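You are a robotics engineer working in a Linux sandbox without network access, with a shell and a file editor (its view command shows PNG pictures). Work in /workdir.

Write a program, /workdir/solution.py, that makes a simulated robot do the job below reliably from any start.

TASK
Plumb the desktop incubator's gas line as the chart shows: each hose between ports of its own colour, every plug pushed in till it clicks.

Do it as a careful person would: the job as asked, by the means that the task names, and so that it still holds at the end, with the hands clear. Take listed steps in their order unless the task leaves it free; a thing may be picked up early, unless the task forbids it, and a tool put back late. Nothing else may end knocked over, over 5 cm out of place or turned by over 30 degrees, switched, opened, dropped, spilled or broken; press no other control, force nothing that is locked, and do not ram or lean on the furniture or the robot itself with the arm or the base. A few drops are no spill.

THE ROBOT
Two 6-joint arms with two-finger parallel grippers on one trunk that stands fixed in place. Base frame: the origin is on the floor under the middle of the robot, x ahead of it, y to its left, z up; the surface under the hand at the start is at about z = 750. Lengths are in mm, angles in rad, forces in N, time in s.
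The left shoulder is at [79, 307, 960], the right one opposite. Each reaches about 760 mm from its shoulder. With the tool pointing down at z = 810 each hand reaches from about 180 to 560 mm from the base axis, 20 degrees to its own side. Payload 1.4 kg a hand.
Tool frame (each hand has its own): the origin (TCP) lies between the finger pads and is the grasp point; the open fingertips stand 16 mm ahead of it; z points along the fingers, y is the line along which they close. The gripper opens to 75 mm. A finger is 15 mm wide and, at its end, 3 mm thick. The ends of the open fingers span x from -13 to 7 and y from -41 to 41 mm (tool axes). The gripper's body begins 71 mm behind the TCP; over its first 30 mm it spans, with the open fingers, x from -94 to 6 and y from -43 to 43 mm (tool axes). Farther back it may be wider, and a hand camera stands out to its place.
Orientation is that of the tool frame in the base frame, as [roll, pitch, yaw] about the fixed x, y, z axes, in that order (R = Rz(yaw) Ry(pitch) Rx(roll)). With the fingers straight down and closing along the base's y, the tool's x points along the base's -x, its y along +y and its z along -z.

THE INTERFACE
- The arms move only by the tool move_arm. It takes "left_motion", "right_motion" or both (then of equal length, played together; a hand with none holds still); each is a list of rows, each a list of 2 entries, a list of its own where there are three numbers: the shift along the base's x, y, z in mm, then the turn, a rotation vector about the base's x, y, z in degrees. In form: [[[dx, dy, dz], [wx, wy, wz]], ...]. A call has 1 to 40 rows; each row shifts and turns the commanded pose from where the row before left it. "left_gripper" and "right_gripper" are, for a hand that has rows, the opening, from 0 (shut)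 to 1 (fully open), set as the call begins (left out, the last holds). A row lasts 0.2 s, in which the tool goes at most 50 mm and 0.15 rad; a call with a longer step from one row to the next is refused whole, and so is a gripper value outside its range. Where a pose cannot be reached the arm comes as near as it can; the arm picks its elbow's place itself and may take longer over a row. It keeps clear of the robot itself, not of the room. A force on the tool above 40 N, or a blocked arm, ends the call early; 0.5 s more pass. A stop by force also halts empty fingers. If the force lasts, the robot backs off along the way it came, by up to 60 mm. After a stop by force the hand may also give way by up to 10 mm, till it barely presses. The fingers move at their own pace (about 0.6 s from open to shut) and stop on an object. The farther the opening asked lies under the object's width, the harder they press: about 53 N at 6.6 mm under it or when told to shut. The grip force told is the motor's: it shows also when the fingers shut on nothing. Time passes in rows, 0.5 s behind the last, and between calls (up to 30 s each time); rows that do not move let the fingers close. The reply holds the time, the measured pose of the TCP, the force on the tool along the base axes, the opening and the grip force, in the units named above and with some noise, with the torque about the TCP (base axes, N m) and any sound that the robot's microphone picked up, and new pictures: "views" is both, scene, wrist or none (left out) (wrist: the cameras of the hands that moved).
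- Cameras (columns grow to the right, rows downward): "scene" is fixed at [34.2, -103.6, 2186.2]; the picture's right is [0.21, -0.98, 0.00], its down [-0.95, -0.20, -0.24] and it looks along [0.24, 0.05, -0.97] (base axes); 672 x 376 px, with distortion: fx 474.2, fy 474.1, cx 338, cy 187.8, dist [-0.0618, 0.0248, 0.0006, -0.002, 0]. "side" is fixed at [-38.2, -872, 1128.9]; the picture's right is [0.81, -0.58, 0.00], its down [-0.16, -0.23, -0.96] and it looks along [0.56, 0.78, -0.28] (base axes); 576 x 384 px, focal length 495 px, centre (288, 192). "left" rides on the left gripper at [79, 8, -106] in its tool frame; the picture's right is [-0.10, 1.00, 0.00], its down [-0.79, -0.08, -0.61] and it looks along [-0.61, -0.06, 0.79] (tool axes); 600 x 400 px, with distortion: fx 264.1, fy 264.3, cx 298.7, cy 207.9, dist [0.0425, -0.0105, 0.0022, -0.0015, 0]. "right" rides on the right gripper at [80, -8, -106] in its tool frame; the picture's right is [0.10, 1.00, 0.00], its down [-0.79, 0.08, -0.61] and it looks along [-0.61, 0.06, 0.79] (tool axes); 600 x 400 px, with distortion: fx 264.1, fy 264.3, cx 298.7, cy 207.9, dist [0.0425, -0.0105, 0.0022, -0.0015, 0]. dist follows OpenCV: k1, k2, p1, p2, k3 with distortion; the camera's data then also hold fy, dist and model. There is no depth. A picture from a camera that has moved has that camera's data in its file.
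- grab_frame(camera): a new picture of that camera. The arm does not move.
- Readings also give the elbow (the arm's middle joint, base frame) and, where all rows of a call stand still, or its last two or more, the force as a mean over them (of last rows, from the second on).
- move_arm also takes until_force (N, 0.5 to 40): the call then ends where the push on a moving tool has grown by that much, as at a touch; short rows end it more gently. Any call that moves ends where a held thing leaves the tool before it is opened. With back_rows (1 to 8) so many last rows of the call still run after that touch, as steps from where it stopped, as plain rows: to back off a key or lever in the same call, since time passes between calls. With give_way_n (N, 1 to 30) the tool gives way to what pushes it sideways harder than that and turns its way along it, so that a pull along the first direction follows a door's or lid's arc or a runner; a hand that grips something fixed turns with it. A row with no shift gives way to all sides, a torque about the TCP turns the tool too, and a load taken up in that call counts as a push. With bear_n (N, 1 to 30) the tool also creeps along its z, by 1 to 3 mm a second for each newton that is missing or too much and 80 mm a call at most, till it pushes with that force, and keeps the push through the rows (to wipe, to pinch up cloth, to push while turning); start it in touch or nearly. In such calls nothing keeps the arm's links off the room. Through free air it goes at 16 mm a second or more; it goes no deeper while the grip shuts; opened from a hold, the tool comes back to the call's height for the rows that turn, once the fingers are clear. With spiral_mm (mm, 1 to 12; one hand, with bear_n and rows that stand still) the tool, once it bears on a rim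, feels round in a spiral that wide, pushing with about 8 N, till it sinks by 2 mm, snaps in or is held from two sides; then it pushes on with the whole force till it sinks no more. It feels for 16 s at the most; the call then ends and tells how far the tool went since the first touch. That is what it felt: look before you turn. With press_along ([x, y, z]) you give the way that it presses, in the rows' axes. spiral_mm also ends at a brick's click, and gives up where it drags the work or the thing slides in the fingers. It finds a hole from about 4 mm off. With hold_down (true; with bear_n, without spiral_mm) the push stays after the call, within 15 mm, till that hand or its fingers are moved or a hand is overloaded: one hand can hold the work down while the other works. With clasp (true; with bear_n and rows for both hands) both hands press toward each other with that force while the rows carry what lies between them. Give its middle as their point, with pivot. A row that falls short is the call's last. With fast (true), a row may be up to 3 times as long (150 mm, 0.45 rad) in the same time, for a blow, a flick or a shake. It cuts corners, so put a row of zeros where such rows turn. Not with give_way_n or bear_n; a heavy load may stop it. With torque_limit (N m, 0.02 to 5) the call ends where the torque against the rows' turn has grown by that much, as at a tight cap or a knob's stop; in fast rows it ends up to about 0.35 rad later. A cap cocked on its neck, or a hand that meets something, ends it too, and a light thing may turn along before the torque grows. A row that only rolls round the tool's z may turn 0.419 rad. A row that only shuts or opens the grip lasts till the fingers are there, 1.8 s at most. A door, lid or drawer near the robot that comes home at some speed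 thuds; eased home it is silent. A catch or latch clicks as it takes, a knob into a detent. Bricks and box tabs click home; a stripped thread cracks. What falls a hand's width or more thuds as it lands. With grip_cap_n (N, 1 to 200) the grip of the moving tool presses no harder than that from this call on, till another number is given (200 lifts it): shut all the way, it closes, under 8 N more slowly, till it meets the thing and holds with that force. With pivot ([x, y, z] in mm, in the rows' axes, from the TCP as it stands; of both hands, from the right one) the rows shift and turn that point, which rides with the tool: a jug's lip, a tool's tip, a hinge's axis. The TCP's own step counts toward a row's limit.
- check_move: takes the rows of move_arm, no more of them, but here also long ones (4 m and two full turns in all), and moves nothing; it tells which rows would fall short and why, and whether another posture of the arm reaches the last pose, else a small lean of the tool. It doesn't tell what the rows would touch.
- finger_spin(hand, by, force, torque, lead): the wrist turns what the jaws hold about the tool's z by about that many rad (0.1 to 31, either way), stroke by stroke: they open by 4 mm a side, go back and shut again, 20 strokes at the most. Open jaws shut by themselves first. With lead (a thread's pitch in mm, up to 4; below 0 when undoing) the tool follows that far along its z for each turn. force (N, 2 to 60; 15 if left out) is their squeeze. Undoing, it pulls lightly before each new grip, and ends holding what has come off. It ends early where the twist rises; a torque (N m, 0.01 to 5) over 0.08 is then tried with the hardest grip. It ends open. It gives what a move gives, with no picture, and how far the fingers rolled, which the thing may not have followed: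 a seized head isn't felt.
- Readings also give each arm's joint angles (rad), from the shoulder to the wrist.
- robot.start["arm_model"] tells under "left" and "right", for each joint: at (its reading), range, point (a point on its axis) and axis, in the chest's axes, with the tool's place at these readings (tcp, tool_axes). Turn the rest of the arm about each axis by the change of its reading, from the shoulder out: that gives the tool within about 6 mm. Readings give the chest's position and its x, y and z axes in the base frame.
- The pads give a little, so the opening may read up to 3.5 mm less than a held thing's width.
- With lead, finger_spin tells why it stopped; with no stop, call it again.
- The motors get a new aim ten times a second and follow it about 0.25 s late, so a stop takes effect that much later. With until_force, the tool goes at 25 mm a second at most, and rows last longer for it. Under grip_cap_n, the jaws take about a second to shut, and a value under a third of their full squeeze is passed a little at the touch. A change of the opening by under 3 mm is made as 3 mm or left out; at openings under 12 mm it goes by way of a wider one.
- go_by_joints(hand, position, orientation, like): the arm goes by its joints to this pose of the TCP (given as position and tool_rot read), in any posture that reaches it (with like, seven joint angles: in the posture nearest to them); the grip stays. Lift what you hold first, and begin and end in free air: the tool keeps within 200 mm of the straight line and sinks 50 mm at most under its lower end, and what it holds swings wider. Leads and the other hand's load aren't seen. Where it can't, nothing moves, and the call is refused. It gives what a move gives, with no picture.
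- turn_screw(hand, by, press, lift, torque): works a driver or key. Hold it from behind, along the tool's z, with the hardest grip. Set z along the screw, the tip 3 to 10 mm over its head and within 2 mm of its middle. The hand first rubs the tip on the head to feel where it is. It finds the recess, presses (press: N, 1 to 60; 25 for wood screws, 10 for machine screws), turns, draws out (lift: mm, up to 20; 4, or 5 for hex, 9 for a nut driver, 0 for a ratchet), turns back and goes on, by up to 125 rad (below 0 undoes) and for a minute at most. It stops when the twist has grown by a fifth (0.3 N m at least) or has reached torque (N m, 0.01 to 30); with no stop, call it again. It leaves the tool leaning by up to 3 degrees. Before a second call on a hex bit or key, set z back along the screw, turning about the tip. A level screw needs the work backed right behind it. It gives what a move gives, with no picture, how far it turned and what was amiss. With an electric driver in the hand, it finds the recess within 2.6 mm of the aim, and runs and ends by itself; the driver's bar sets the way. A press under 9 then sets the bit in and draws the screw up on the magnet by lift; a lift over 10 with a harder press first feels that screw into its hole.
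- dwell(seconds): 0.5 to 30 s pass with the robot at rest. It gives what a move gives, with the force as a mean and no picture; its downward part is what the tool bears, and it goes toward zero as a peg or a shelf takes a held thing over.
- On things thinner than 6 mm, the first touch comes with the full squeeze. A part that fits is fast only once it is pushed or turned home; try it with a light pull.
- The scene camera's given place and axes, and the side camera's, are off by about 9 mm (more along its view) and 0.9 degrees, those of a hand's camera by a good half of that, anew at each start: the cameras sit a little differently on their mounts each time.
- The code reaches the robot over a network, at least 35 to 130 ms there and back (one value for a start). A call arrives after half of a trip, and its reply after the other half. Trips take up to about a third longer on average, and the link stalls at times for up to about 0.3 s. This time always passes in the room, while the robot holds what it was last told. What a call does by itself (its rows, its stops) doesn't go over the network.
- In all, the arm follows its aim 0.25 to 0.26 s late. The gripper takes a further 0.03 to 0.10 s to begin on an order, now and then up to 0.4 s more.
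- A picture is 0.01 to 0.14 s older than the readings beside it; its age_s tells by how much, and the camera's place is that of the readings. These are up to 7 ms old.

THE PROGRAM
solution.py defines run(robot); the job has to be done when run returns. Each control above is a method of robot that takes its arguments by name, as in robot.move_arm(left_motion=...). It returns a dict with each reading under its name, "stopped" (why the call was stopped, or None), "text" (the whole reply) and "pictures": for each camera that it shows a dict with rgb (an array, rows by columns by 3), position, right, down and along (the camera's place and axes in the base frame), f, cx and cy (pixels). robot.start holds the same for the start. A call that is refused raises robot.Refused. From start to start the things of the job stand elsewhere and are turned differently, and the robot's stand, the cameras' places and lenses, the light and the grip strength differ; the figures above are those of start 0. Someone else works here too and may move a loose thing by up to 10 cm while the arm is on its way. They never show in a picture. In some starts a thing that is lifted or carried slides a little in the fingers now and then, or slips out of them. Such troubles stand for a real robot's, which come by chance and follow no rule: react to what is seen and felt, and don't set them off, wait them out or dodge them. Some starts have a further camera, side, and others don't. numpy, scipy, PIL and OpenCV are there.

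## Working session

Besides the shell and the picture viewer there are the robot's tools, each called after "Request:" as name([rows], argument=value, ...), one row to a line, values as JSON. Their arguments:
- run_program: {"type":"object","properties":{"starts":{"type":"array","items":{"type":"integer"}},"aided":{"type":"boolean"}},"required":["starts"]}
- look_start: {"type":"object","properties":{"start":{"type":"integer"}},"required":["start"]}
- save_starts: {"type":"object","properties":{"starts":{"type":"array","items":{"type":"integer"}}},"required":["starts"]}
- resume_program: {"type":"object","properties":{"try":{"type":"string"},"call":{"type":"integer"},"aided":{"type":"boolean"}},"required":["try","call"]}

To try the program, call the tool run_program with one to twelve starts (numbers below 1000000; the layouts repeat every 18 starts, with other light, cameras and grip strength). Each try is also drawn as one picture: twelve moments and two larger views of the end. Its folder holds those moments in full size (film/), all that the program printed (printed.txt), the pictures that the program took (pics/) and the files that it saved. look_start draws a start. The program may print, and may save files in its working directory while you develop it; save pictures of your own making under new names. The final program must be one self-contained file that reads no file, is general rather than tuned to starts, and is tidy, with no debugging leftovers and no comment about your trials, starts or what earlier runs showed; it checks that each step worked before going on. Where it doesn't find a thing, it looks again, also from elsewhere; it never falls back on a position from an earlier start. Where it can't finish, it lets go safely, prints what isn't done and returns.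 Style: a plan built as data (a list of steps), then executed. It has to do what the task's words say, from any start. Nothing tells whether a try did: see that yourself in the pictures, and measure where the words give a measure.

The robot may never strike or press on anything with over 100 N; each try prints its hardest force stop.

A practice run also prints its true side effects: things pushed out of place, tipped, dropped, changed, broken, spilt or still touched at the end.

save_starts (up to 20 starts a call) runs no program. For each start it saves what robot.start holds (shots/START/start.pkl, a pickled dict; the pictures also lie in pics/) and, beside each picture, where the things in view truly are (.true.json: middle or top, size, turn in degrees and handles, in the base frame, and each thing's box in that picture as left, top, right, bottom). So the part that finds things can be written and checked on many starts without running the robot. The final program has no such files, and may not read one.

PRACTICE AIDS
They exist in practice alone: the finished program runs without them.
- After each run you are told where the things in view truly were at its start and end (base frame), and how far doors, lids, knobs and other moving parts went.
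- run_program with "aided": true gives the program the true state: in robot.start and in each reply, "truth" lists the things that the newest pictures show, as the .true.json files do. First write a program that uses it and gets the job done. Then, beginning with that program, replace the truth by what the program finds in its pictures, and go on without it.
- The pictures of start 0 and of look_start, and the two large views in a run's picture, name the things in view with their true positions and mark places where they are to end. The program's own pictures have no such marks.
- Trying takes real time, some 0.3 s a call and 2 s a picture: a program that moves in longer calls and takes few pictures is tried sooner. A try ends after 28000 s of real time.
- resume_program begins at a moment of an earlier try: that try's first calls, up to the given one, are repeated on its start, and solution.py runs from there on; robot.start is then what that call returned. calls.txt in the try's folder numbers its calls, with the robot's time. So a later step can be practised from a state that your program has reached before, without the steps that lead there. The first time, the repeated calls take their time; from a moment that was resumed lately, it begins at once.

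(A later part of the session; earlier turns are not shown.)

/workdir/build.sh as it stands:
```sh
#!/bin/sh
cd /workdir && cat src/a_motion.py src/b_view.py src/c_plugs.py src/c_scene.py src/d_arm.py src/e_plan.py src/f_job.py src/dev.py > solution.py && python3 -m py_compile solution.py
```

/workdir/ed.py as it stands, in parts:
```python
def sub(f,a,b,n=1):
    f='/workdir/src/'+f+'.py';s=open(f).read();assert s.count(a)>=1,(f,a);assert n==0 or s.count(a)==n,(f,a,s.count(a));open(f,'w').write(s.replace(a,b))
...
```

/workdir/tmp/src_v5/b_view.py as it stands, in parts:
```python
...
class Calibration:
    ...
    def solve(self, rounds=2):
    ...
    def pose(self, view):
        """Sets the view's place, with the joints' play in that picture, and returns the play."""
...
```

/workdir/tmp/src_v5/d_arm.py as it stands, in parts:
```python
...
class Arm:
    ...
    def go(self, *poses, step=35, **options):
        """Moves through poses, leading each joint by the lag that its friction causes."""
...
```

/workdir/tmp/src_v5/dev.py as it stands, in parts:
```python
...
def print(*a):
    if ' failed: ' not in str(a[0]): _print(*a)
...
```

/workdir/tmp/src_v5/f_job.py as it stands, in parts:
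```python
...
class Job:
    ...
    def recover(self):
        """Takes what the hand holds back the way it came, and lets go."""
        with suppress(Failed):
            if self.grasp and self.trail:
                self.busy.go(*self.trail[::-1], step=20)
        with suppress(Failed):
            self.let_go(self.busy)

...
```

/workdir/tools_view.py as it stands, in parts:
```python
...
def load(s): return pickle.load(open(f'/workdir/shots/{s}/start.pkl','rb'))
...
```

```bash
cd /workdir && cat src/a_motion.py src/b_view.py
```

```text
from contextlib import suppress
from dataclasses import dataclass, replace
from functools import cache, cached_property, reduce
from itertools import combinations, islice
from operator import itemgetter

import cv2
import numpy as np
from scipy import linalg, ndimage, spatial
from scipy.spatial.transform import Rotation

# ---------------------------------------------------------------- arms
# Lengths in mm, angles in rad, base frame unless said otherwise.

JOINTS = [0, 1, 3, 4, 5, 6]                            # the six that move
STIFFNESS = np.array([80, 80, 80, 10, 10, 10.0])       # N m / rad of the joint servos
FRICTION = np.array([6, 20, 16, 14, 14, 12]) * 1e-3    # lag at which a joint slides
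STAND = np.array([150, 413, 855.0])                    # front, half width and top of the robot's stand
HAND_BALLS = np.array([[83, 0, -120, 31], [-48, 0, -67, 84], [-33, 0, -23, 70], [-17, 0, -156, 56.0]])   # tool frame
X, Y, Z = np.eye(3)
by_cost = itemgetter(0)


def turn(rotvec):
    return cv2.Rodrigues(np.asarray(rotvec, float))[0]


def rotvec(matrix):
    return Rotation.from_matrix(matrix).as_rotvec()


def along(heading):
    return np.array([np.cos(heading), np.sin(heading), 0.0])


def flat(point):
    """A point seen from above, as a complex number."""
    return point[..., 0] + 1j * point[..., 1]


def raised(place, height):
    return np.stack([place.real, place.imag, height + 0 * place.real], -1)


def wrap(angle):
    return (angle + np.pi) % (2 * np.pi) - np.pi


def tool(heading, lean):
    """Tool axes with the fingers leaning from straight down toward a heading."""
    return turn(Z * heading) @ turn(-Y * lean) @ np.diag([-1.0, 1.0, -1.0])


class Chain:
    """Kinematics of one arm."""

    def __init__(self, start, side):
        model, chest = start["arm_model"][side], np.array(start["chest position"])
        self.rest = np.array(model["at"])[JOINTS]
        self.limits = np.array(model["range"])[JOINTS]
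        self.points = np.array(model["point"])[JOINTS] + chest
        axes = np.array(model["axis"])[JOINTS]
        self.axes = axes / np.linalg.norm(axes, axis=1, keepdims=True)
        self.tcp = np.array(model["tcp"]) + chest
        self.frame = Rotation.from_matrix(np.array(model["tool_axes"]).T).as_matrix()

    def walk(self, q):
        """Position and axes of the tool; a point on each joint's axis, and the axes."""
        rot, shift, axes, points = np.eye(3), np.zeros(3), [], []
        for axis, point, angle in zip(self.axes, self.points, q - self.rest):
            axes.append(rot @ axis)
            points.append(rot @ point + shift)
            step = turn(axis * angle)
            shift, rot = shift + rot @ (point - step @ point), rot @ step
        return rot @ self.tcp + shift, rot @ self.frame, np.array(points), np.array(axes)

    def forward(self, q):
        """Position, axes and Jacobian of the tool."""
        position, frame, points, axes = self.walk(q)
        return position, frame, np.vstack([np.cross(axes, position - points).T, axes.T])

    def clearance(self, q):
        """How far the hand stays from the robot's stand, its shoulder and its upper arm."""
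        position, frame, points, _ = self.walk(q)
        centres = position + HAND_BALLS[:, :3] @ frame.T
        limb = np.r_[np.linspace(points[0] - 60 * Z, points[0] + 40 * Z, 4), np.linspace(points[1], points[2], 9)]
        return np.min(np.minimum(np.linalg.norm(np.maximum(np.abs(centres) - STAND, 0), axis=1),
                                 spatial.distance.cdist(centres, limb).min(1) - 35) - HAND_BALLS[:, 3])

    def inverse(self, position, frame, q):
        """Joint angles near q for a pose, or None if it is out of reach."""
        for _ in range(40):
            p, rot, jacobian = self.forward(q)
            step = np.linalg.lstsq(jacobian, np.r_[position - p, rotvec(frame @ rot.T)], rcond=None)[0]
            size = np.abs(step).max()
            q = q + step * min(1.0, 0.3 / max(size, 1e-9))
            if size < 1e-5:
                return q
        return None


# ---------------------------------------------------------------- the equipment

TABLE, PORT_HEIGHT, PLUG_HEIGHT, DISC_RADIUS = 750.0, 790.0, 758.0, 12.5
DEVICES = [  # left to right: name, width, port pitch, ports
    ("gas", 70, 0, {"OUT": "black"}),
    ("filter", 110, 56, {"IN": "black", "OUT": "black"}),
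    ("splitter", 190, 47, {"IN": "black", "TEST": "yellow", "A": "blue", "B": "green"}),
    ("gas check", 70, 0, {"IN": "yellow"}),
    ("humidifier A", 96, 48, {"IN": "blue", "OUT": "blue"}),
    ("humidifier B", 96, 48, {"IN": "green", "OUT": "green"}),
    ("incubator", 200, 80, {"A": "blue", "B": "green"}),
]
PORTS = [f"{name} {label}" for name, _, _, ports in DEVICES for label in ports]
PORT_COLOURS = [colour for *_, ports in DEVICES for colour in ports.values()]
CHART = [("gas OUT", "filter IN"), ("filter OUT", "splitter IN"), ("splitter TEST", "gas check IN"),
         ("splitter A", "humidifier A IN"), ("splitter B", "humidifier B IN"),
         ("humidifier A OUT", "incubator A"), ("humidifier B OUT", "incubator B")]
LINES = [(PORTS.index(left), PORTS.index(right)) for left, right in CHART]
MATE = {a: b for line in LINES for a, b in (line, line[::-1])}
FINGER = np.array([[8, 0, 17], [8, 4, 17], [-4, 0, 15], [8, 25, -55], [8, 25, -71], [-65, 0, -71.0]])


# ---------------------------------------------------------------- pictures

class View:
    """A hand camera's picture, with the camera's place and axes."""

    def __init__(self, reply, side, q):
        picture = reply["pictures"][side]
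        self.side, self.q, self.gap = side, q, reply[f"{side}_finger_gap"]
        self.rgb = picture["rgb"].astype(np.float32)
        self.focal = np.array([picture["f"], picture.get("fy", picture["f"])])
        self.centre = np.array([picture["cx"], picture["cy"]])
        self.distortion = picture.get("dist", np.zeros(5))
        hand = Rotation.from_euler("xyz", reply[f"{side}_tool_rot"]).as_matrix()
        axes = np.array([picture["right"], picture["down"], picture["along"]]).T
        self.mount = (hand.T @ (picture["position"] - np.array(reply[f"{side}_position"])),
                      Rotation.from_matrix(hand.T @ axes).as_matrix())
        self.seen, self.pixels = [], np.zeros((0, 2))   # ports found, and where
        self.place = self.axes = self.free = None

    def project(self, points, place=None, axes=None):
        place, axes = (self.place, self.axes) if place is None else (place, axes)
        local = (points - place) @ axes
        flat = np.clip(local[..., :2] / np.maximum(local[..., 2:], 1.0), -1.5, 1.5)
        x, y = flat[..., 0], flat[..., 1]
        k1, k2, p1, p2, k3 = self.distortion
        r = x * x + y * y
        gain = 1 + r * (k1 + r * (k2 + r * k3))
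        bent = np.stack([x * gain + 2 * p1 * x * y + p2 * (r + 2 * x * x),
                         y * gain + 2 * p2 * x * y + p1 * (r + 2 * y * y)], -1)
        return bent * self.focal + self.centre

    def sample(self, image, points):
        """An image's values where a 2-d array of points shows; 0 outside."""
        return cv2.remap(image, self.project(points).astype(np.float32), None, cv2.INTER_LINEAR)

    def mask_fingers(self, mount):
        """Sets free: 1 where the gripper does not hide the scene."""
        free = np.ones(self.rgb.shape[:2], np.uint8)
        for sign in (1, -1):
            outline = self.project((FINGER + Y * self.gap / 2) * [1, sign, 1], *mount)
            cv2.fillConvexPoly(free, cv2.convexHull(outline.round().astype(np.int32)), 0)
        free[int(self.project(np.array([8, 0, -55.0]), *mount)[1]):] = 0
        self.free = cv2.erode(free, np.ones((7, 7)), borderValue=0).astype(np.float32)

    def balance(self):
        """Scales the colours so that the bare table is white at level 1."""
        x, y = np.mgrid[260:490:6, -480:400:6]
        points = np.stack([x, y, np.full(x.shape, TABLE)], -1).astype(float)
        table = self.sample(self.rgb, points)[self.sample(self.free, points) > 0.99]
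        if len(table) < 50:
            table = self.rgb[self.free > 0]
        level = table.min(1)
        low, high = np.percentile(level, [50, 90])
        self.rgb = self.rgb / np.maximum(table[(level >= low) & (level <= high)].mean(0), 1e-3)


def fingertips(views, mount):
    """Pixels of the two fingertips; in the brightest of several pictures only they stay dark."""
    grey = np.max([view.rgb.max(2) / np.percentile(view.rgb, 80) for view in views], 0)
    found = {}
    for sign in (1, -1):
        tip = np.array([7, sign * (views[0].gap / 2 + 2), 16])
        left, top = views[0].project(tip, *mount).astype(int) - 30
        patch = cv2.resize(grey[top:top + 75, left:left + 61], None, fx=4, fy=4, interpolation=cv2.INTER_CUBIC)
        level = (np.percentile(patch[-40:], 20) + np.median(patch[:100])) / 2
        labels, count = ndimage.label(ndimage.binary_opening(patch < level, np.ones((7, 7))))
        if count and labels[-1].any():
            rows, columns = np.nonzero(labels == np.bincount(labels[-1][labels[-1] > 0]).argmax())
            end = rows < rows.min() + 12
            if rows.min() > 0 and 40 < end.sum() < 400:
                found[tuple(tip)] = (np.array([columns[end].mean() + 0.5, rows.min()]) / 4 - 0.5) + [left, top]
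    return found


def colour_scores(rgb):
    """How far balanced colours lean toward each hose's; about 1 on a hose, 0 on the table."""
    r, g, b = np.moveaxis(rgb, -1, 0)
    top = rgb.max(-1) + 0.08
    return {"yellow": (np.minimum(r, 1.2 * g) - b) / top / 0.6,
            "blue": np.minimum(b - r, 2.5 * (b - g)) / top / 0.5,
            "green": np.minimum(g - r, 2.0 * (g - b)) / top / 0.45,
            "black": (0.62 - rgb.max(-1)) / 0.35}


def disc_candidates(view, face):
    """Pixels and colours of what looks like a port's disc on the devices' fronts."""
    z, y = np.mgrid[PORT_HEIGHT - 90:PORT_HEIGHT + 90, -750:750]
    points = face(y, z)
    image, free = view.sample(view.rgb, points), view.sample(view.free, points)
    radius = np.hypot(*np.mgrid[-19:20, -19:20])

    def ring(values, inner, outer):
        kernel = ((radius >= inner) & (radius <= outer)).astype(np.float32)
        return cv2.filter2D(values, -1, kernel / kernel.sum())

    disc, rim = ring(image, 5.5, 9.5), ring(image, 15, 17.5)
    spread = (ring(image ** 2, 5.5, 9.5) - disc ** 2 + ring(image ** 2, 15, 17.5) - rim ** 2).sum(2)
    score = np.linalg.norm(disc - rim, axis=2) / np.sqrt(np.maximum(spread, 0) + 0.003)
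    score[(ring(free, 0, 16) < 0.97) | (disc.sum(2) > rim.sum(2))] = 0
    peaks = np.argwhere((score == ndimage.maximum_filter(score, 25)) & (score > 1.2))
    found = []
    for row, column in sorted(peaks, key=lambda peak: -score[tuple(peak)])[:25]:
        scores = colour_scores(disc[row, column])
        colour = max(("yellow", "blue", "green"), key=scores.get)
        found.append((view.project(points[row, column]), colour if scores[colour] > 0.4 else "black"))
    return found


def fit_disc(view, centre, across, plugged):
    """Pixel of the middle of a port's disc, from its outline near where it is expected."""
    angles = np.linspace(0, 2 * np.pi, 48, endpoint=False)
    spokes = np.outer(np.cos(angles), across) + np.outer(np.sin(angles), Z)
    radii = np.arange(6.0, 19.1, 0.25)
    sight = (view.place - centre) / np.linalg.norm(view.place - centre)
    facing = abs(sight @ np.cross(across, Z))
    if np.linalg.norm(view.place - centre) > 750 * facing:
        return None
    clear = np.ones(len(angles), bool)
    if plugged:
        away = np.array([sight @ across, sight @ Z])
        clear = np.c_[np.cos(angles), np.sin(angles)] @ away > -0.15 * np.linalg.norm(away)
    for reach in (4.0, 2.0, 1.5):
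        points = centre + spokes[:, None] * radii[:, None]
        usable = clear & (view.sample(view.free, points)[:, 16:38].min(1) > 0.99)
        if usable.sum() < 20:
            return None
        lines = view.sample(view.rgb, points)[usable]
        contrast = np.median(lines[:, 36:44].mean(1) - lines[:, 10:18].mean(1), 0)
        if np.linalg.norm(contrast) < 0.08:
            return None
        slope = ndimage.gaussian_filter1d(lines @ contrast / (contrast @ contrast), 3, axis=1, order=1)
        index = np.where(np.abs(radii - DISC_RADIUS) <= reach, slope, -1).argmax(1)
        before, peak, after = (slope[np.arange(len(index)), index + k] for k in (-1, 0, 1))
        edge = radii[index] + 0.125 * np.clip((after - before) / np.maximum(2 * peak - before - after, 1e-6), -2, 2)
        design = np.c_[np.cos(angles), np.sin(angles), np.ones(len(angles))][usable]
        weight = strong = (peak > 0.03) * 1.0
        for _ in range(5):
            fit = np.linalg.solve((design.T * weight) @ design + np.diag([0.01, 0.01, 4]),
                                  (design.T * weight) @ (edge - DISC_RADIUS))
            miss = edge - DISC_RADIUS - design @ fit
            weight = strong / (1 + (miss / 0.5) ** 2)
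        centre = centre + fit[0] * across + fit[1] * Z
    good = (strong * (np.abs(miss) < 0.7)).sum()
    return view.project(centre) if good >= max(18, 0.7 * usable.sum()) and abs(fit[2]) < 1.2 else None


# ---------------------------------------------------------------- calibration

class Calibration:
    """Least-squares estimate of the ports' places together with each arm's reading errors.

    Unknowns: the fronts' x and slant and the ports' y; then for each arm six joint
    offsets, three joint sags, and the shift and turn of its camera's mount; then
    x and y of each mark. Marks are plugs that several pictures of the survey show.
    """

    ROW, ARM = 2 + len(PORTS), 15
    PLAY = np.array([1.5, 2, 2, 3, 3, 3]) * 1e-3    # the joints' scatter from picture to picture

    def __init__(self, chains):
        self.chains = chains
        self.reset()

    def reset(self):
        self.views, self.tips, self.plugged = [], [], set()
        self.edges = np.array([400.0, 700.0, 700.0])
        places, device, edge = [], [], 430.0
        for index, (_, width, pitch, ports) in enumerate(DEVICES):
            places += [edge - width / 2 + pitch * ((len(ports) - 1) / 2 - k) for k in range(len(ports))]
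            device += [index] * len(ports)
            edge -= width + 13
        self.prior = np.r_[525, 0, places, ([0] * 6 + [0, -0.003, -0.017] + [0] * 6) * 2]
        arm = [0.015] * 3 + [0.045] * 3 + [0.008] * 3 + [4] * 3 + [0.01] * 3
        self.spread = np.diag(np.r_[35, 0.05, [0.4] * len(PORTS), arm, arm] ** 2)
        self.spread[2:self.ROW, 2:self.ROW] += 70 ** 2 + 6 ** 2 * np.minimum.outer(device, device)
        self.state, self.weight = self.prior.copy(), np.linalg.inv(self.spread)

    def block(self, side):
        return self.ROW + self.ARM * (side == "right")

    def face(self, y, z):
        return np.stack([self.state[0] - self.state[1] * y, y, z + 0 * y], -1)

    def port(self, index):
        return self.face(self.state[2 + np.asarray(index)], PORT_HEIGHT)

    def room(self, points):
        """How far points lie before the devices' fronts."""
        return self.state[0] - self.state[1] * points[..., 1] - points[..., 0]

    def inside(self, points):
        """How far points lie within the table's front, left and right edges."""
        aside = points[..., 1] + self.heading * self.room(points)
        return np.minimum(self.edges[0] - self.room(points), np.minimum(self.edges[1] - aside, self.edges[2] + aside))

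    def find_edges(self, views):
        """The table ends where the pictures show it dark along a whole line."""
        room, aside = np.mgrid[20:401:2, -700:701:2]
        points = self.face(aside, TABLE) - room[..., None] * along(self.heading)
        free = np.array([view.sample(view.free, points) > 0.99 for view in views])
        dark = free & np.array([view.sample(view.rgb, points).max(2) < 0.6 for view in views])
        for k, (outward, least) in enumerate(((room, 270), (aside, self.port(0)[1]), (-aside, -self.port(len(PORTS) - 1)[1]))):
            band = (outward > least) & ((room < 270) if k else (np.abs(aside) < 350))
            darks, seen = (np.bincount(outward[band], mask.sum(0)[band]) for mask in (dark, free))
            self.edges[k] = min(np.nonzero((darks > 0.5 * seen) & (seen > 50))[0], default=self.edges[k])

    def point(self, index):
        """Place of a port or, counting on from the ports, of a mark; and its slope to the unknowns."""
        slope = np.zeros((3, len(self.state)))
        if index < len(PORTS):
            slope[0, :2], slope[:2, 2 + index] = (1, -self.state[2 + index]), (-self.heading, 1)
            return self.port(index), slope
        at = self.ROW + 2 * self.ARM + 2 * (index - len(PORTS))
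        slope[:2, at:at + 2] = np.eye(2)
        return np.r_[self.state[at:at + 2], PLUG_HEIGHT], slope

    def add_mark(self, sightings):
        """Adds a plug that was seen in several pictures: [(view, place)]."""
        index = len(PORTS) + (len(self.state) - self.ROW - 2 * self.ARM) // 2
        place = np.mean([place[:2] for _, place in sightings], 0)
        self.state, self.prior = np.r_[self.state, place], np.r_[self.prior, place]
        self.weight = linalg.block_diag(self.weight, np.eye(2) / 50 ** 2)
        for view, place in sightings:
            view.seen, view.pixels = view.seen + [index], np.vstack([view.pixels.reshape(-1, 2), view.project(place)])

    @property
    def heading(self):
        return self.state[1]

    def sag(self, side, q):
        return np.eye(6)[:, 1:4] * (self.chains[side].forward(q)[2][2, 1:4] / 1000)

    def offsets(self, side, q):
        """True joint angles less their readings."""
        at = self.block(side)
        return self.state[at:at + 6] + self.sag(side, q) @ self.state[at + 6:at + 9]

    def mount(self, view):
        at = self.block(view.side) + 9
        return view.mount[0] + self.state[at:at + 3], turn(self.state[at + 3:at + 6]) @ view.mount[1]

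    def camera(self, view, play=0):
        """The camera's place and axes, and their slope to the arm's unknowns."""
        position, frame, jacobian = self.chains[view.side].forward(view.q + self.offsets(view.side, view.q) + play)
        place, axes = self.mount(view)
        jacobian[:3] += np.cross(jacobian[3:].T, frame @ place).T
        slope = np.c_[jacobian, jacobian @ self.sag(view.side, view.q), np.kron(np.eye(2), frame)]
        return position + frame @ place, frame @ axes, slope

    @staticmethod
    def image_slope(view, points, place, axes):
        """Pixels of points, and their slope to a shift and a turn of the camera."""
        pixels = view.project(points, place, axes).ravel()
        moved = [view.project(points, place + 1e-3 * unit, axes).ravel() for unit in (X, Y, Z)]
        moved += [view.project(points, place, turn(1e-5 * unit) @ axes).ravel() for unit in (X, Y, Z)]
        return pixels, (np.array(moved) - pixels).T / np.repeat([1e-3, 1e-5], 3)

    def predict(self, view, ports):
        """Pixels of ports, their slope to the unknowns and to the play, and their own scatter."""
        place, axes, arm = self.camera(view)
        points, motion = (np.array(part) for part in zip(*map(self.point, ports)))
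        pixels, slope = self.image_slope(view, points, place, axes)
        design, at = -(slope[:, :3].reshape(-1, 2, 3) @ motion).reshape(len(pixels), -1), self.block(view.side)
        design[:, at:at + self.ARM] = slope @ arm
        play = design[:, at:at + 6] * self.PLAY
        noise = np.where(np.repeat(ports, 2) < len(PORTS), 0.4, 1.0)
        return pixels, design, play, play @ play.T + np.diag(noise ** 2)

    def solve(self, rounds=2):
        for _ in range(rounds):
            normal, pull = self.weight.copy(), self.weight @ (self.prior - self.state)
            for view in self.views:
                if view.seen:
                    pixels, design, _, scatter = self.predict(view, view.seen)
                    gain, miss = np.linalg.solve(scatter, design).T, view.pixels.ravel() - pixels
                    gain /= max(1.0, miss @ np.linalg.solve(scatter, miss) / len(miss) / 4) ** 0.5
                    normal, pull = normal + gain @ design, pull + gain @ miss
            for view, tip, pixel in self.tips:
                pixels, slope = self.image_slope(view, tip, *self.mount(view))
                at = slice(self.block(view.side) + 9, self.block(view.side) + 15)
                gain = slope.T / np.array([0.5, 1.0]) ** 2
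                normal[at, at] += gain @ slope
                pull[at] += gain @ (pixel - pixels)
            self.spread = np.linalg.inv(normal)
            self.state = self.state + self.spread @ pull

    def add_fingertips(self, views):
        found = fingertips(views, self.mount(views[0]))
        self.tips += [(views[0], np.array(tip), pixel) for tip, pixel in found.items()]
        self.solve()
        return len(found) == 2

    def pose(self, view):
        """Sets the view's place, with the joints' play in that picture, and returns the play."""
        play = np.zeros(6)
        if view.seen:
            pixels, _, slope, scatter = self.predict(view, view.seen)
            play = self.PLAY * (slope.T @ np.linalg.solve(scatter, view.pixels.ravel() - pixels))
        view.place, view.axes, _ = self.camera(view, play)
        return play

    def expect(self, view):
        pixels, design, _, scatter = self.predict(view, np.arange(len(PORTS)))
        return pixels, design @ self.spread @ design.T + scatter

    def recognise(self, view):
        """The largest set of discs in the picture that agrees with the row: {port: pixel}."""
        candidates = disc_candidates(view, self.face)
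        pairs = [(port, k) for port in range(len(PORTS)) for k, (_, colour) in enumerate(candidates)
                 if colour == PORT_COLOURS[port]]
        start, best = self.expect(view), (0, {})
        for first in pairs:
            (mean, spread), chosen, merit, options = start, {}, 0, [first]
            while options:
                rated = []
                for port, k in options:
                    at = slice(2 * port, 2 * port + 2)
                    miss, scatter = candidates[k][0] - mean[at], spread[at, at] + 2.0 ** 2 * np.eye(2)
                    distance = miss @ np.linalg.solve(scatter, miss)
                    if distance < 14:
                        rated.append((distance + np.log(np.linalg.det(scatter)), port, k, at, miss, scatter))
                if not rated:
                    break
                cost, port, k, at, miss, scatter = min(rated, key=lambda entry: entry[0])
                gain = spread[:, at] @ np.linalg.inv(scatter)
                mean, spread = mean + gain @ miss, spread - gain @ spread[at]
                chosen[port], merit = k, merit + 25 - cost
                options = [(p, j) for p, j in pairs if p not in chosen and j not in chosen.values()]
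            best = max(best, (merit, chosen), key=lambda entry: entry[0])
        return {port: candidates[k][0] for port, k in best[1].items()}

    def register(self, view, learn=True):
        """Places a picture by the ports that it shows, and learns from it; returns the joints' play."""
        self.pose(view)
        view.mask_fingers(self.mount(view))
        view.balance()
        self.views += [view] * learn
        pixels, spread = self.expect(view)
        inside = np.all((pixels.reshape(-1, 2) > 0) & (pixels.reshape(-1, 2) < view.free.shape[::-1]), 1)
        if learn and inside.any() and np.median(np.diag(spread).reshape(-1, 2).sum(1)[inside]) > 4.0 ** 2:
            found = self.recognise(view)
            if len(found) < 4:
                return self.pose(view)
            view.seen, view.pixels = list(found), np.array(list(found.values()))
            self.solve(5)
        for _ in range(2):
            self.pose(view)
            found = {port: fit_disc(view, self.port(port), along(self.heading + np.pi / 2), port in self.plugged)
                     for port in range(len(PORTS))}
            view.seen, view.pixels = [port for port in found if found[port] is not None], np.zeros((0, 2))
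            while view.seen:
                view.pixels = np.array([found[port] for port in view.seen])
                pixels, design, _, scatter = self.predict(view, view.seen)
                weight = np.linalg.inv(scatter + design @ self.spread @ design.T)
                odd = np.abs(weight @ (view.pixels.ravel() - pixels)) / np.sqrt(np.diag(weight))
                if odd.max() < 4.5:
                    break
                del view.seen[odd.argmax() // 2]
                view.pixels = np.delete(view.pixels, odd.argmax() // 2, 0)
        self.solve(2 * learn)
        return self.pose(view)
```

```bash
cd /workdir && cat stops.py | head -30; ls runs | tail -12; cat ed.py; grep -h -B3 -A3 STOP runs/027_*/notes.txt | cut -c1-150 | head -120
```

```text
from tools_view import *
import re
for name in sys.argv[1:]:
    L=pickle.load(open(f'runs/{name}/log.pkl','rb'))
    for i,l in enumerate(L):
        d=l['d']
        if d.get('stopped'):
            s='left' if 'left_motion' in l['k'] else 'right'
            print(name[9:],i,'PUSH' if l['k'].get('fast') else '',s[0],re.search(r'row (\d+)',d['stopped']).group(1),'/',len(l['k'][s+'_motion']),np.round(L[i-1]['d'][s+'_position']),np.round(d[s+'_position']),np.round(L[i-1]['d'][s+'_ft_force']),np.round(d[s+'_joint angles'],1)[[0,1,3,4,5]],d['stopped'][30:150] if '-t' in sys.argv or not l['k'].get('fast') else '')
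025_start35
026_start35
027_start101
027_start103
027_start104
027_start107
027_start109
027_start111
027_start113
027_start115
027_start118
027_start120
def sub(f,a,b,n=1):
    f='/workdir/src/'+f+'.py';s=open(f).read();assert s.count(a)>=1,(f,a);assert n==0 or s.count(a)==n,(f,a,s.count(a));open(f,'w').write(s.replace(a,b))
def between(f,a,b,new):
    f='/workdir/src/'+f+'.py';s=open(f).read();assert s.count(a)==1,(a,s.count(a));i=s.index(a);j=s.index(b,i+len(a)) if b else len(s);open(f,'w').write(s[:i]+new+s[j:])
[33]   pre [ 2.4 -0.6  0. ] 3 0.87
[34]   down [-5.   1.4 -1.2]
[35]   down [-2.2  0.6 -1.2]
[36] STOP stopped in row 4 (left hand): the force on the tool passed its limit at 40 N (the readings
[36]   gap 14.6
[36] SEAT gas OUT 
[37]   stand 3 14.4 [ 0.  -1.  -1.3] lean 30 2.17
--
[295]   down [-0.6  0.7 -0.3]
[296]   gap 14.3
[296] SEAT filter IN 
[297] STOP stopped in row 2 (left hand): the force on the tool passed its limit at 40 N (the readings
[297] FAILED Failed('the hose holds the hand back')
[311]    hoses {'black': [4, 6], 'yellow': [7], 'blue': [5, 4], 'green': [4, 3]} 1.0
[311]    order 7-50:0.3 0+50:0.1 12:1.8
--
[199]   pre [ 0.7 -0.4  0. ] -2 0.87
[200]   down [-3.9 -1.2 -0.1]
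[201]   down [-2.3  0.3 -0.5]
[202] STOP stopped in row 2 (left hand): the force on the tool passed its limit at 40 N (the readings
[202]   gap 14.8
[202] SEAT filter OUT 
[203]   stand 5 14.4 [-0.  -0.5  0.2] lean 30 2.0
--
[220]   pre [-1.3  1.4  0. ] -2 0.87
[221]   down [-3.5 -1.1 -0.2]
[222]   down [-0.7  0.7 -0.3]
[223] STOP stopped in row 4 (left hand): the force on the tool passed its limit at 40 N (the readings
[223]   gap 14.8
[223] SEAT splitter IN 
[224]   stand 5 14.4 [-2.   0.   0.7] lean 34 1.9
--
[242]   pre [0.2 0.9 0. ] 0 1.0
[243]   down [-5.7  1.7 -1.7]
[244]   down [ 0.  -1.5 -1.7]
[245] STOP stopped in row 4 (right hand): the force on the tool passed its limit at 40 N (the reading
[245]   gap 14.6
[245] SEAT humidifier A OUT -50
[246]   stand 4 14.2 [-2.   0.  -2.2] lean 34 2.08
```

View /workdir/start0/pics/000_side.png

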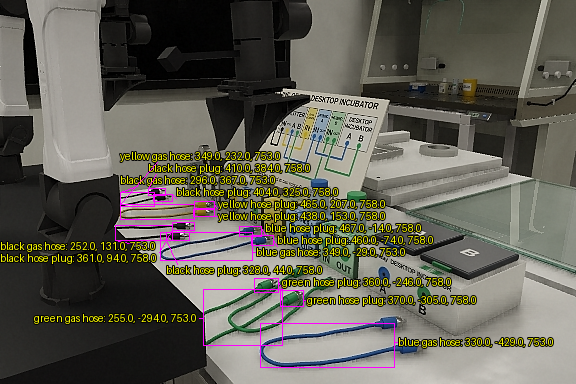

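```bash
cd /workdir && cat > st10.py <<'E'
import pickle,glob,sys,numpy as np
np.set_printoptions(precision=1,suppress=True,linewidth=200)
rows=[]
for f in sorted(glob.glob('runs/027_*/log.pkl')):
    L=pickle.load(open(f,'rb'))
    for i,l in enumerate(L):
        if l['call']!='move_arm': continue
        s='left' if 'left_motion' in l['k'] else 'right'
        d,p=l['d'],L[i-1]['d']
        if l['k'].get(s+'_gripper')==0 and len(l['k'][s+'_motion'])==4 and 12<d[s+'_finger_gap']<17:
            rows.append((np.linalg.norm(p[s+'_ft_force']),np.linalg.norm(d[s+'_ft_force']),bool(d['stopped']),d[s+'_position'][0],d[s+'_joint angles'][3]))
            if d['stopped'] or L[i+1]['d'].get('stopped'):
                print(f[9:18],i,s[0],np.array(p[s+'_position']),np.array(d[s+'_position'])-p[s+'_position'],np.array(p[s+'_ft_force']),np.array(d[s+'_ft_force']),np.array(d[s+'_joint angles']))
                print('    ',(d['stopped'] or L[i+1]['d']['stopped'])[:330])
r=np.array(rows);print(len(r),np.percentile(r[:,0],[10,50,90,100]),np.percentile(r[:,1],[10,50,90,100]))
E
python3 st10.py
```

```text
start103/ 36 l [449.5 430.5 775.5] [6.4 1.1 1.4] [-7.1 -0.8  8. ] [-2.7 -0.3  1.3] [-0.3  0.5  0.   2.2 -0.2  1.5 -0. ]
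     stopped in row 4 (left hand): the force on the tool passed its limit at 40 N (the readings are from after the stop); the commanded pose is now the measured one
start113/ 296 l [370.5 355.1 766.6] [1.9 1.8 0. ] [-8.5 -1.5 13.6] [-6.6  0.  12.1] [-0.3  0.3  0.   2.5 -0.1  1.3 -0.6]
     stopped in row 2 (left hand): the force on the tool passed its limit at 40 N (the readings are from after the stop); the commanded pose is now the measured one
start115/ 202 l [454.5 260.2 769.9] [ 6.5 -0.6  1.4] [-7.7 -0.3  9.4] [ 0.9 -0.6  1.1] [ 0.1  0.5  0.   2.2 -0.1  1.7  0.1]
     stopped in row 2 (left hand): the force on the tool passed its limit at 40 N (the readings are from after the stop); the commanded pose is now the measured one
start115/ 223 l [462.6 215.2 769.1] [ 6.5 -0.5  1.3] [-7.2  2.2  8. ] [-1.1  0.2  2.7] [ 0.1  0.6  0.   2.1  0.   1.3 -0.6]
     stopped in row 4 (left hand): the force on the tool passed its limit at 40 N (the readings are from after the stop); the commanded pose is now the measured one
start120/ 245 r [ 452.  -292.   771.8] [3.4 0.3 0.6] [-7.2  1.2  7.1] [-2.   0.5  4.4] [ 0.1  0.5  0.   2.2 -0.2  1.7  0.1]
     stopped in row 4 (right hand): the force on the tool passed its limit at 40 N (the readings are from after the stop); the commanded pose is now the measured one
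145 [ 7.2  9.2 11.4 17.3] [ 6.4  8.  10.2 15.3]
```

```bash
cd /workdir && cat wv.py; for p in "103 33" "115 199" "115 220" "120 242" "113 294"; do set -- $p; grep -h -B2 "^\[$2\]" runs/027_start$1/notes.txt | cut -c1-150; grep -h survey runs/027_start$1/notes.txt; done; ls runs/027_start103/pics | head -30 | tr '\n' ' '
```

```text
# wrist close-ups: wv.py RUN from to ... (all pictures in these call ranges)
from tools_view import *
L=rlog(sys.argv[1]);a=[int(x) for x in sys.argv[2:]];ims=[]
for lo,hi in zip(a[::2],a[1::2]):
    for i in range(lo,hi+1):
        for n,p in (L[i]['d'].get('pictures') or {}).items():
            im=cv2.resize(p['rgb'][90:330,170:430],None,fx=1.4,fy=1.4,interpolation=cv2.INTER_CUBIC);cv2.putText(im,f'{i}{n[0]}',(4,20),0,.7,(255,0,0),2);ims.append(im)
save('tmp/a.png',grid(ims,4))
[31]    costs [('seat', -0.0)]
[31] TAKE black left [434.3 436.4] 13   lean 32 gap 31.0   t 66.5
[33]   pre [ 2.4 -0.6  0. ] 3 0.87
[23] survey 14 [540.6   0.  418.1] [310. 516. 700.]
[198]    costs [('seat', -0.0)]
[198] TAKE black left [455.8 262.4] 4   lean 32 gap 31.0   t 545.3
[199]   pre [ 0.7 -0.4  0. ] -2 0.87
[22] survey 13 [545.5   0.  507.8] [312. 606. 646.]
[218]    costs [('seat', -0.0)]
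[218] TAKE black left [461.6 212.8] -43   lean 32 gap 31.0   t 600.0
[220]   pre [-1.3  1.4  0. ] -2 0.87
[22] survey 13 [545.5   0.  507.8] [312. 606. 646.]
[241]    costs [('seat', 0.4)]
[241] TAKE blue right [ 448.4 -303.2] -11   lean 32 gap 31.0   t 660.7
[242]   pre [0.2 0.9 0. ] 0 1.0
[23] survey 15 [554.3  -0.  442.2] [310. 540. 698.]
[292]   pre [-0.4  1.1  0. ] 0 0.89
[293]   down [-5.5 -1.9 -0.3]
[294]   down [-3.2 -0.2 -0.3]
[23] survey 14 [544.8  -0.  394.7] [312. 494. 700.]
000_left.json 000_left.png 000_right.json 000_right.png 000_scene.json 000_scene.png 000_side.json 000_side.png 003_left.json 003_left.png 005_left.json 005_left.png 006_left.json 006_left.png 007_left.json 007_left.png 009_left.json 009_left.png 010_left.json 010_left.png 013_right.json 013_right.png 014_right.json 014_right.png 015_right.json 015_right.png 016_right.json 016_right.png 018_right.json 018_right.png 
```

```bash
cd /workdir && python3 - <<'E'
from ed import *
sub('f_job','''            if self.grasp and self.trail:
                self.busy.go(*self.trail[::-1], step=20)
''','''            if self.grasp and self.trail:
                reached = np.argmin([np.linalg.norm(position - self.busy.pose()[0]) for position, _ in self.trail])
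                self.busy.go(*self.trail[reached::-1], step=20)
''')
sub('b_view','''        self.solve()
        return len(found) == 2
''','''        self.solve()
''')
E
./build.sh && timeout 500 python3 dry.py 024_start35 18 22 25 2>&1 | tail -8 | cut -c1-200; python3 -c "
print([(n,n%18) for n in (216,218,220,222,224,225,231,232,235,237,239,245)])"; which pyflakes pycodestyle flake8 pylint ruff black; python3 -V
```

```text
[('take', ('left', [417.0, 97.0], 51, 3, 32, 20, '', '', (-8+7j))), ('lay', ('left', [405.0, -24.0], 11, 3, 32, 20, '', '', ''), 838.0)]
[('take', ('left', [439.0, 79.0], 21, 0, 32, 31, '', '', (-8+0j))), ('seat', 4, 0.0)]
[('take', ('left', [448.0, -1.0], -5, 0, 32, 38, '', -0.45, (-8+0j))), ('seat', 4, 0.0)]
calls 106 rows 870 []
[(216, 0), (218, 2), (220, 4), (222, 6), (224, 8), (225, 9), (231, 15), (232, 16), (235, 1), (237, 3), (239, 5), (245, 11)]
Python 3.13.15which: no pyflakes in (/usr/local/sbin:/usr/local/bin:/usr/sbin:/usr/bin:/sbin:/bin)
which: no pycodestyle in (/usr/local/sbin:/usr/local/bin:/usr/sbin:/usr/bin:/sbin:/bin)
which: no flake8 in (/usr/local/sbin:/usr/local/bin:/usr/sbin:/usr/bin:/sbin:/bin)
which: no pylint in (/usr/local/sbin:/usr/local/bin:/usr/sbin:/usr/bin:/sbin:/bin)
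which: no ruff in (/usr/local/sbin:/usr/local/bin:/usr/sbin:/usr/bin:/sbin:/bin)
which: no black in (/usr/local/sbin:/usr/local/bin:/usr/sbin:/usr/bin:/sbin:/bin)
```

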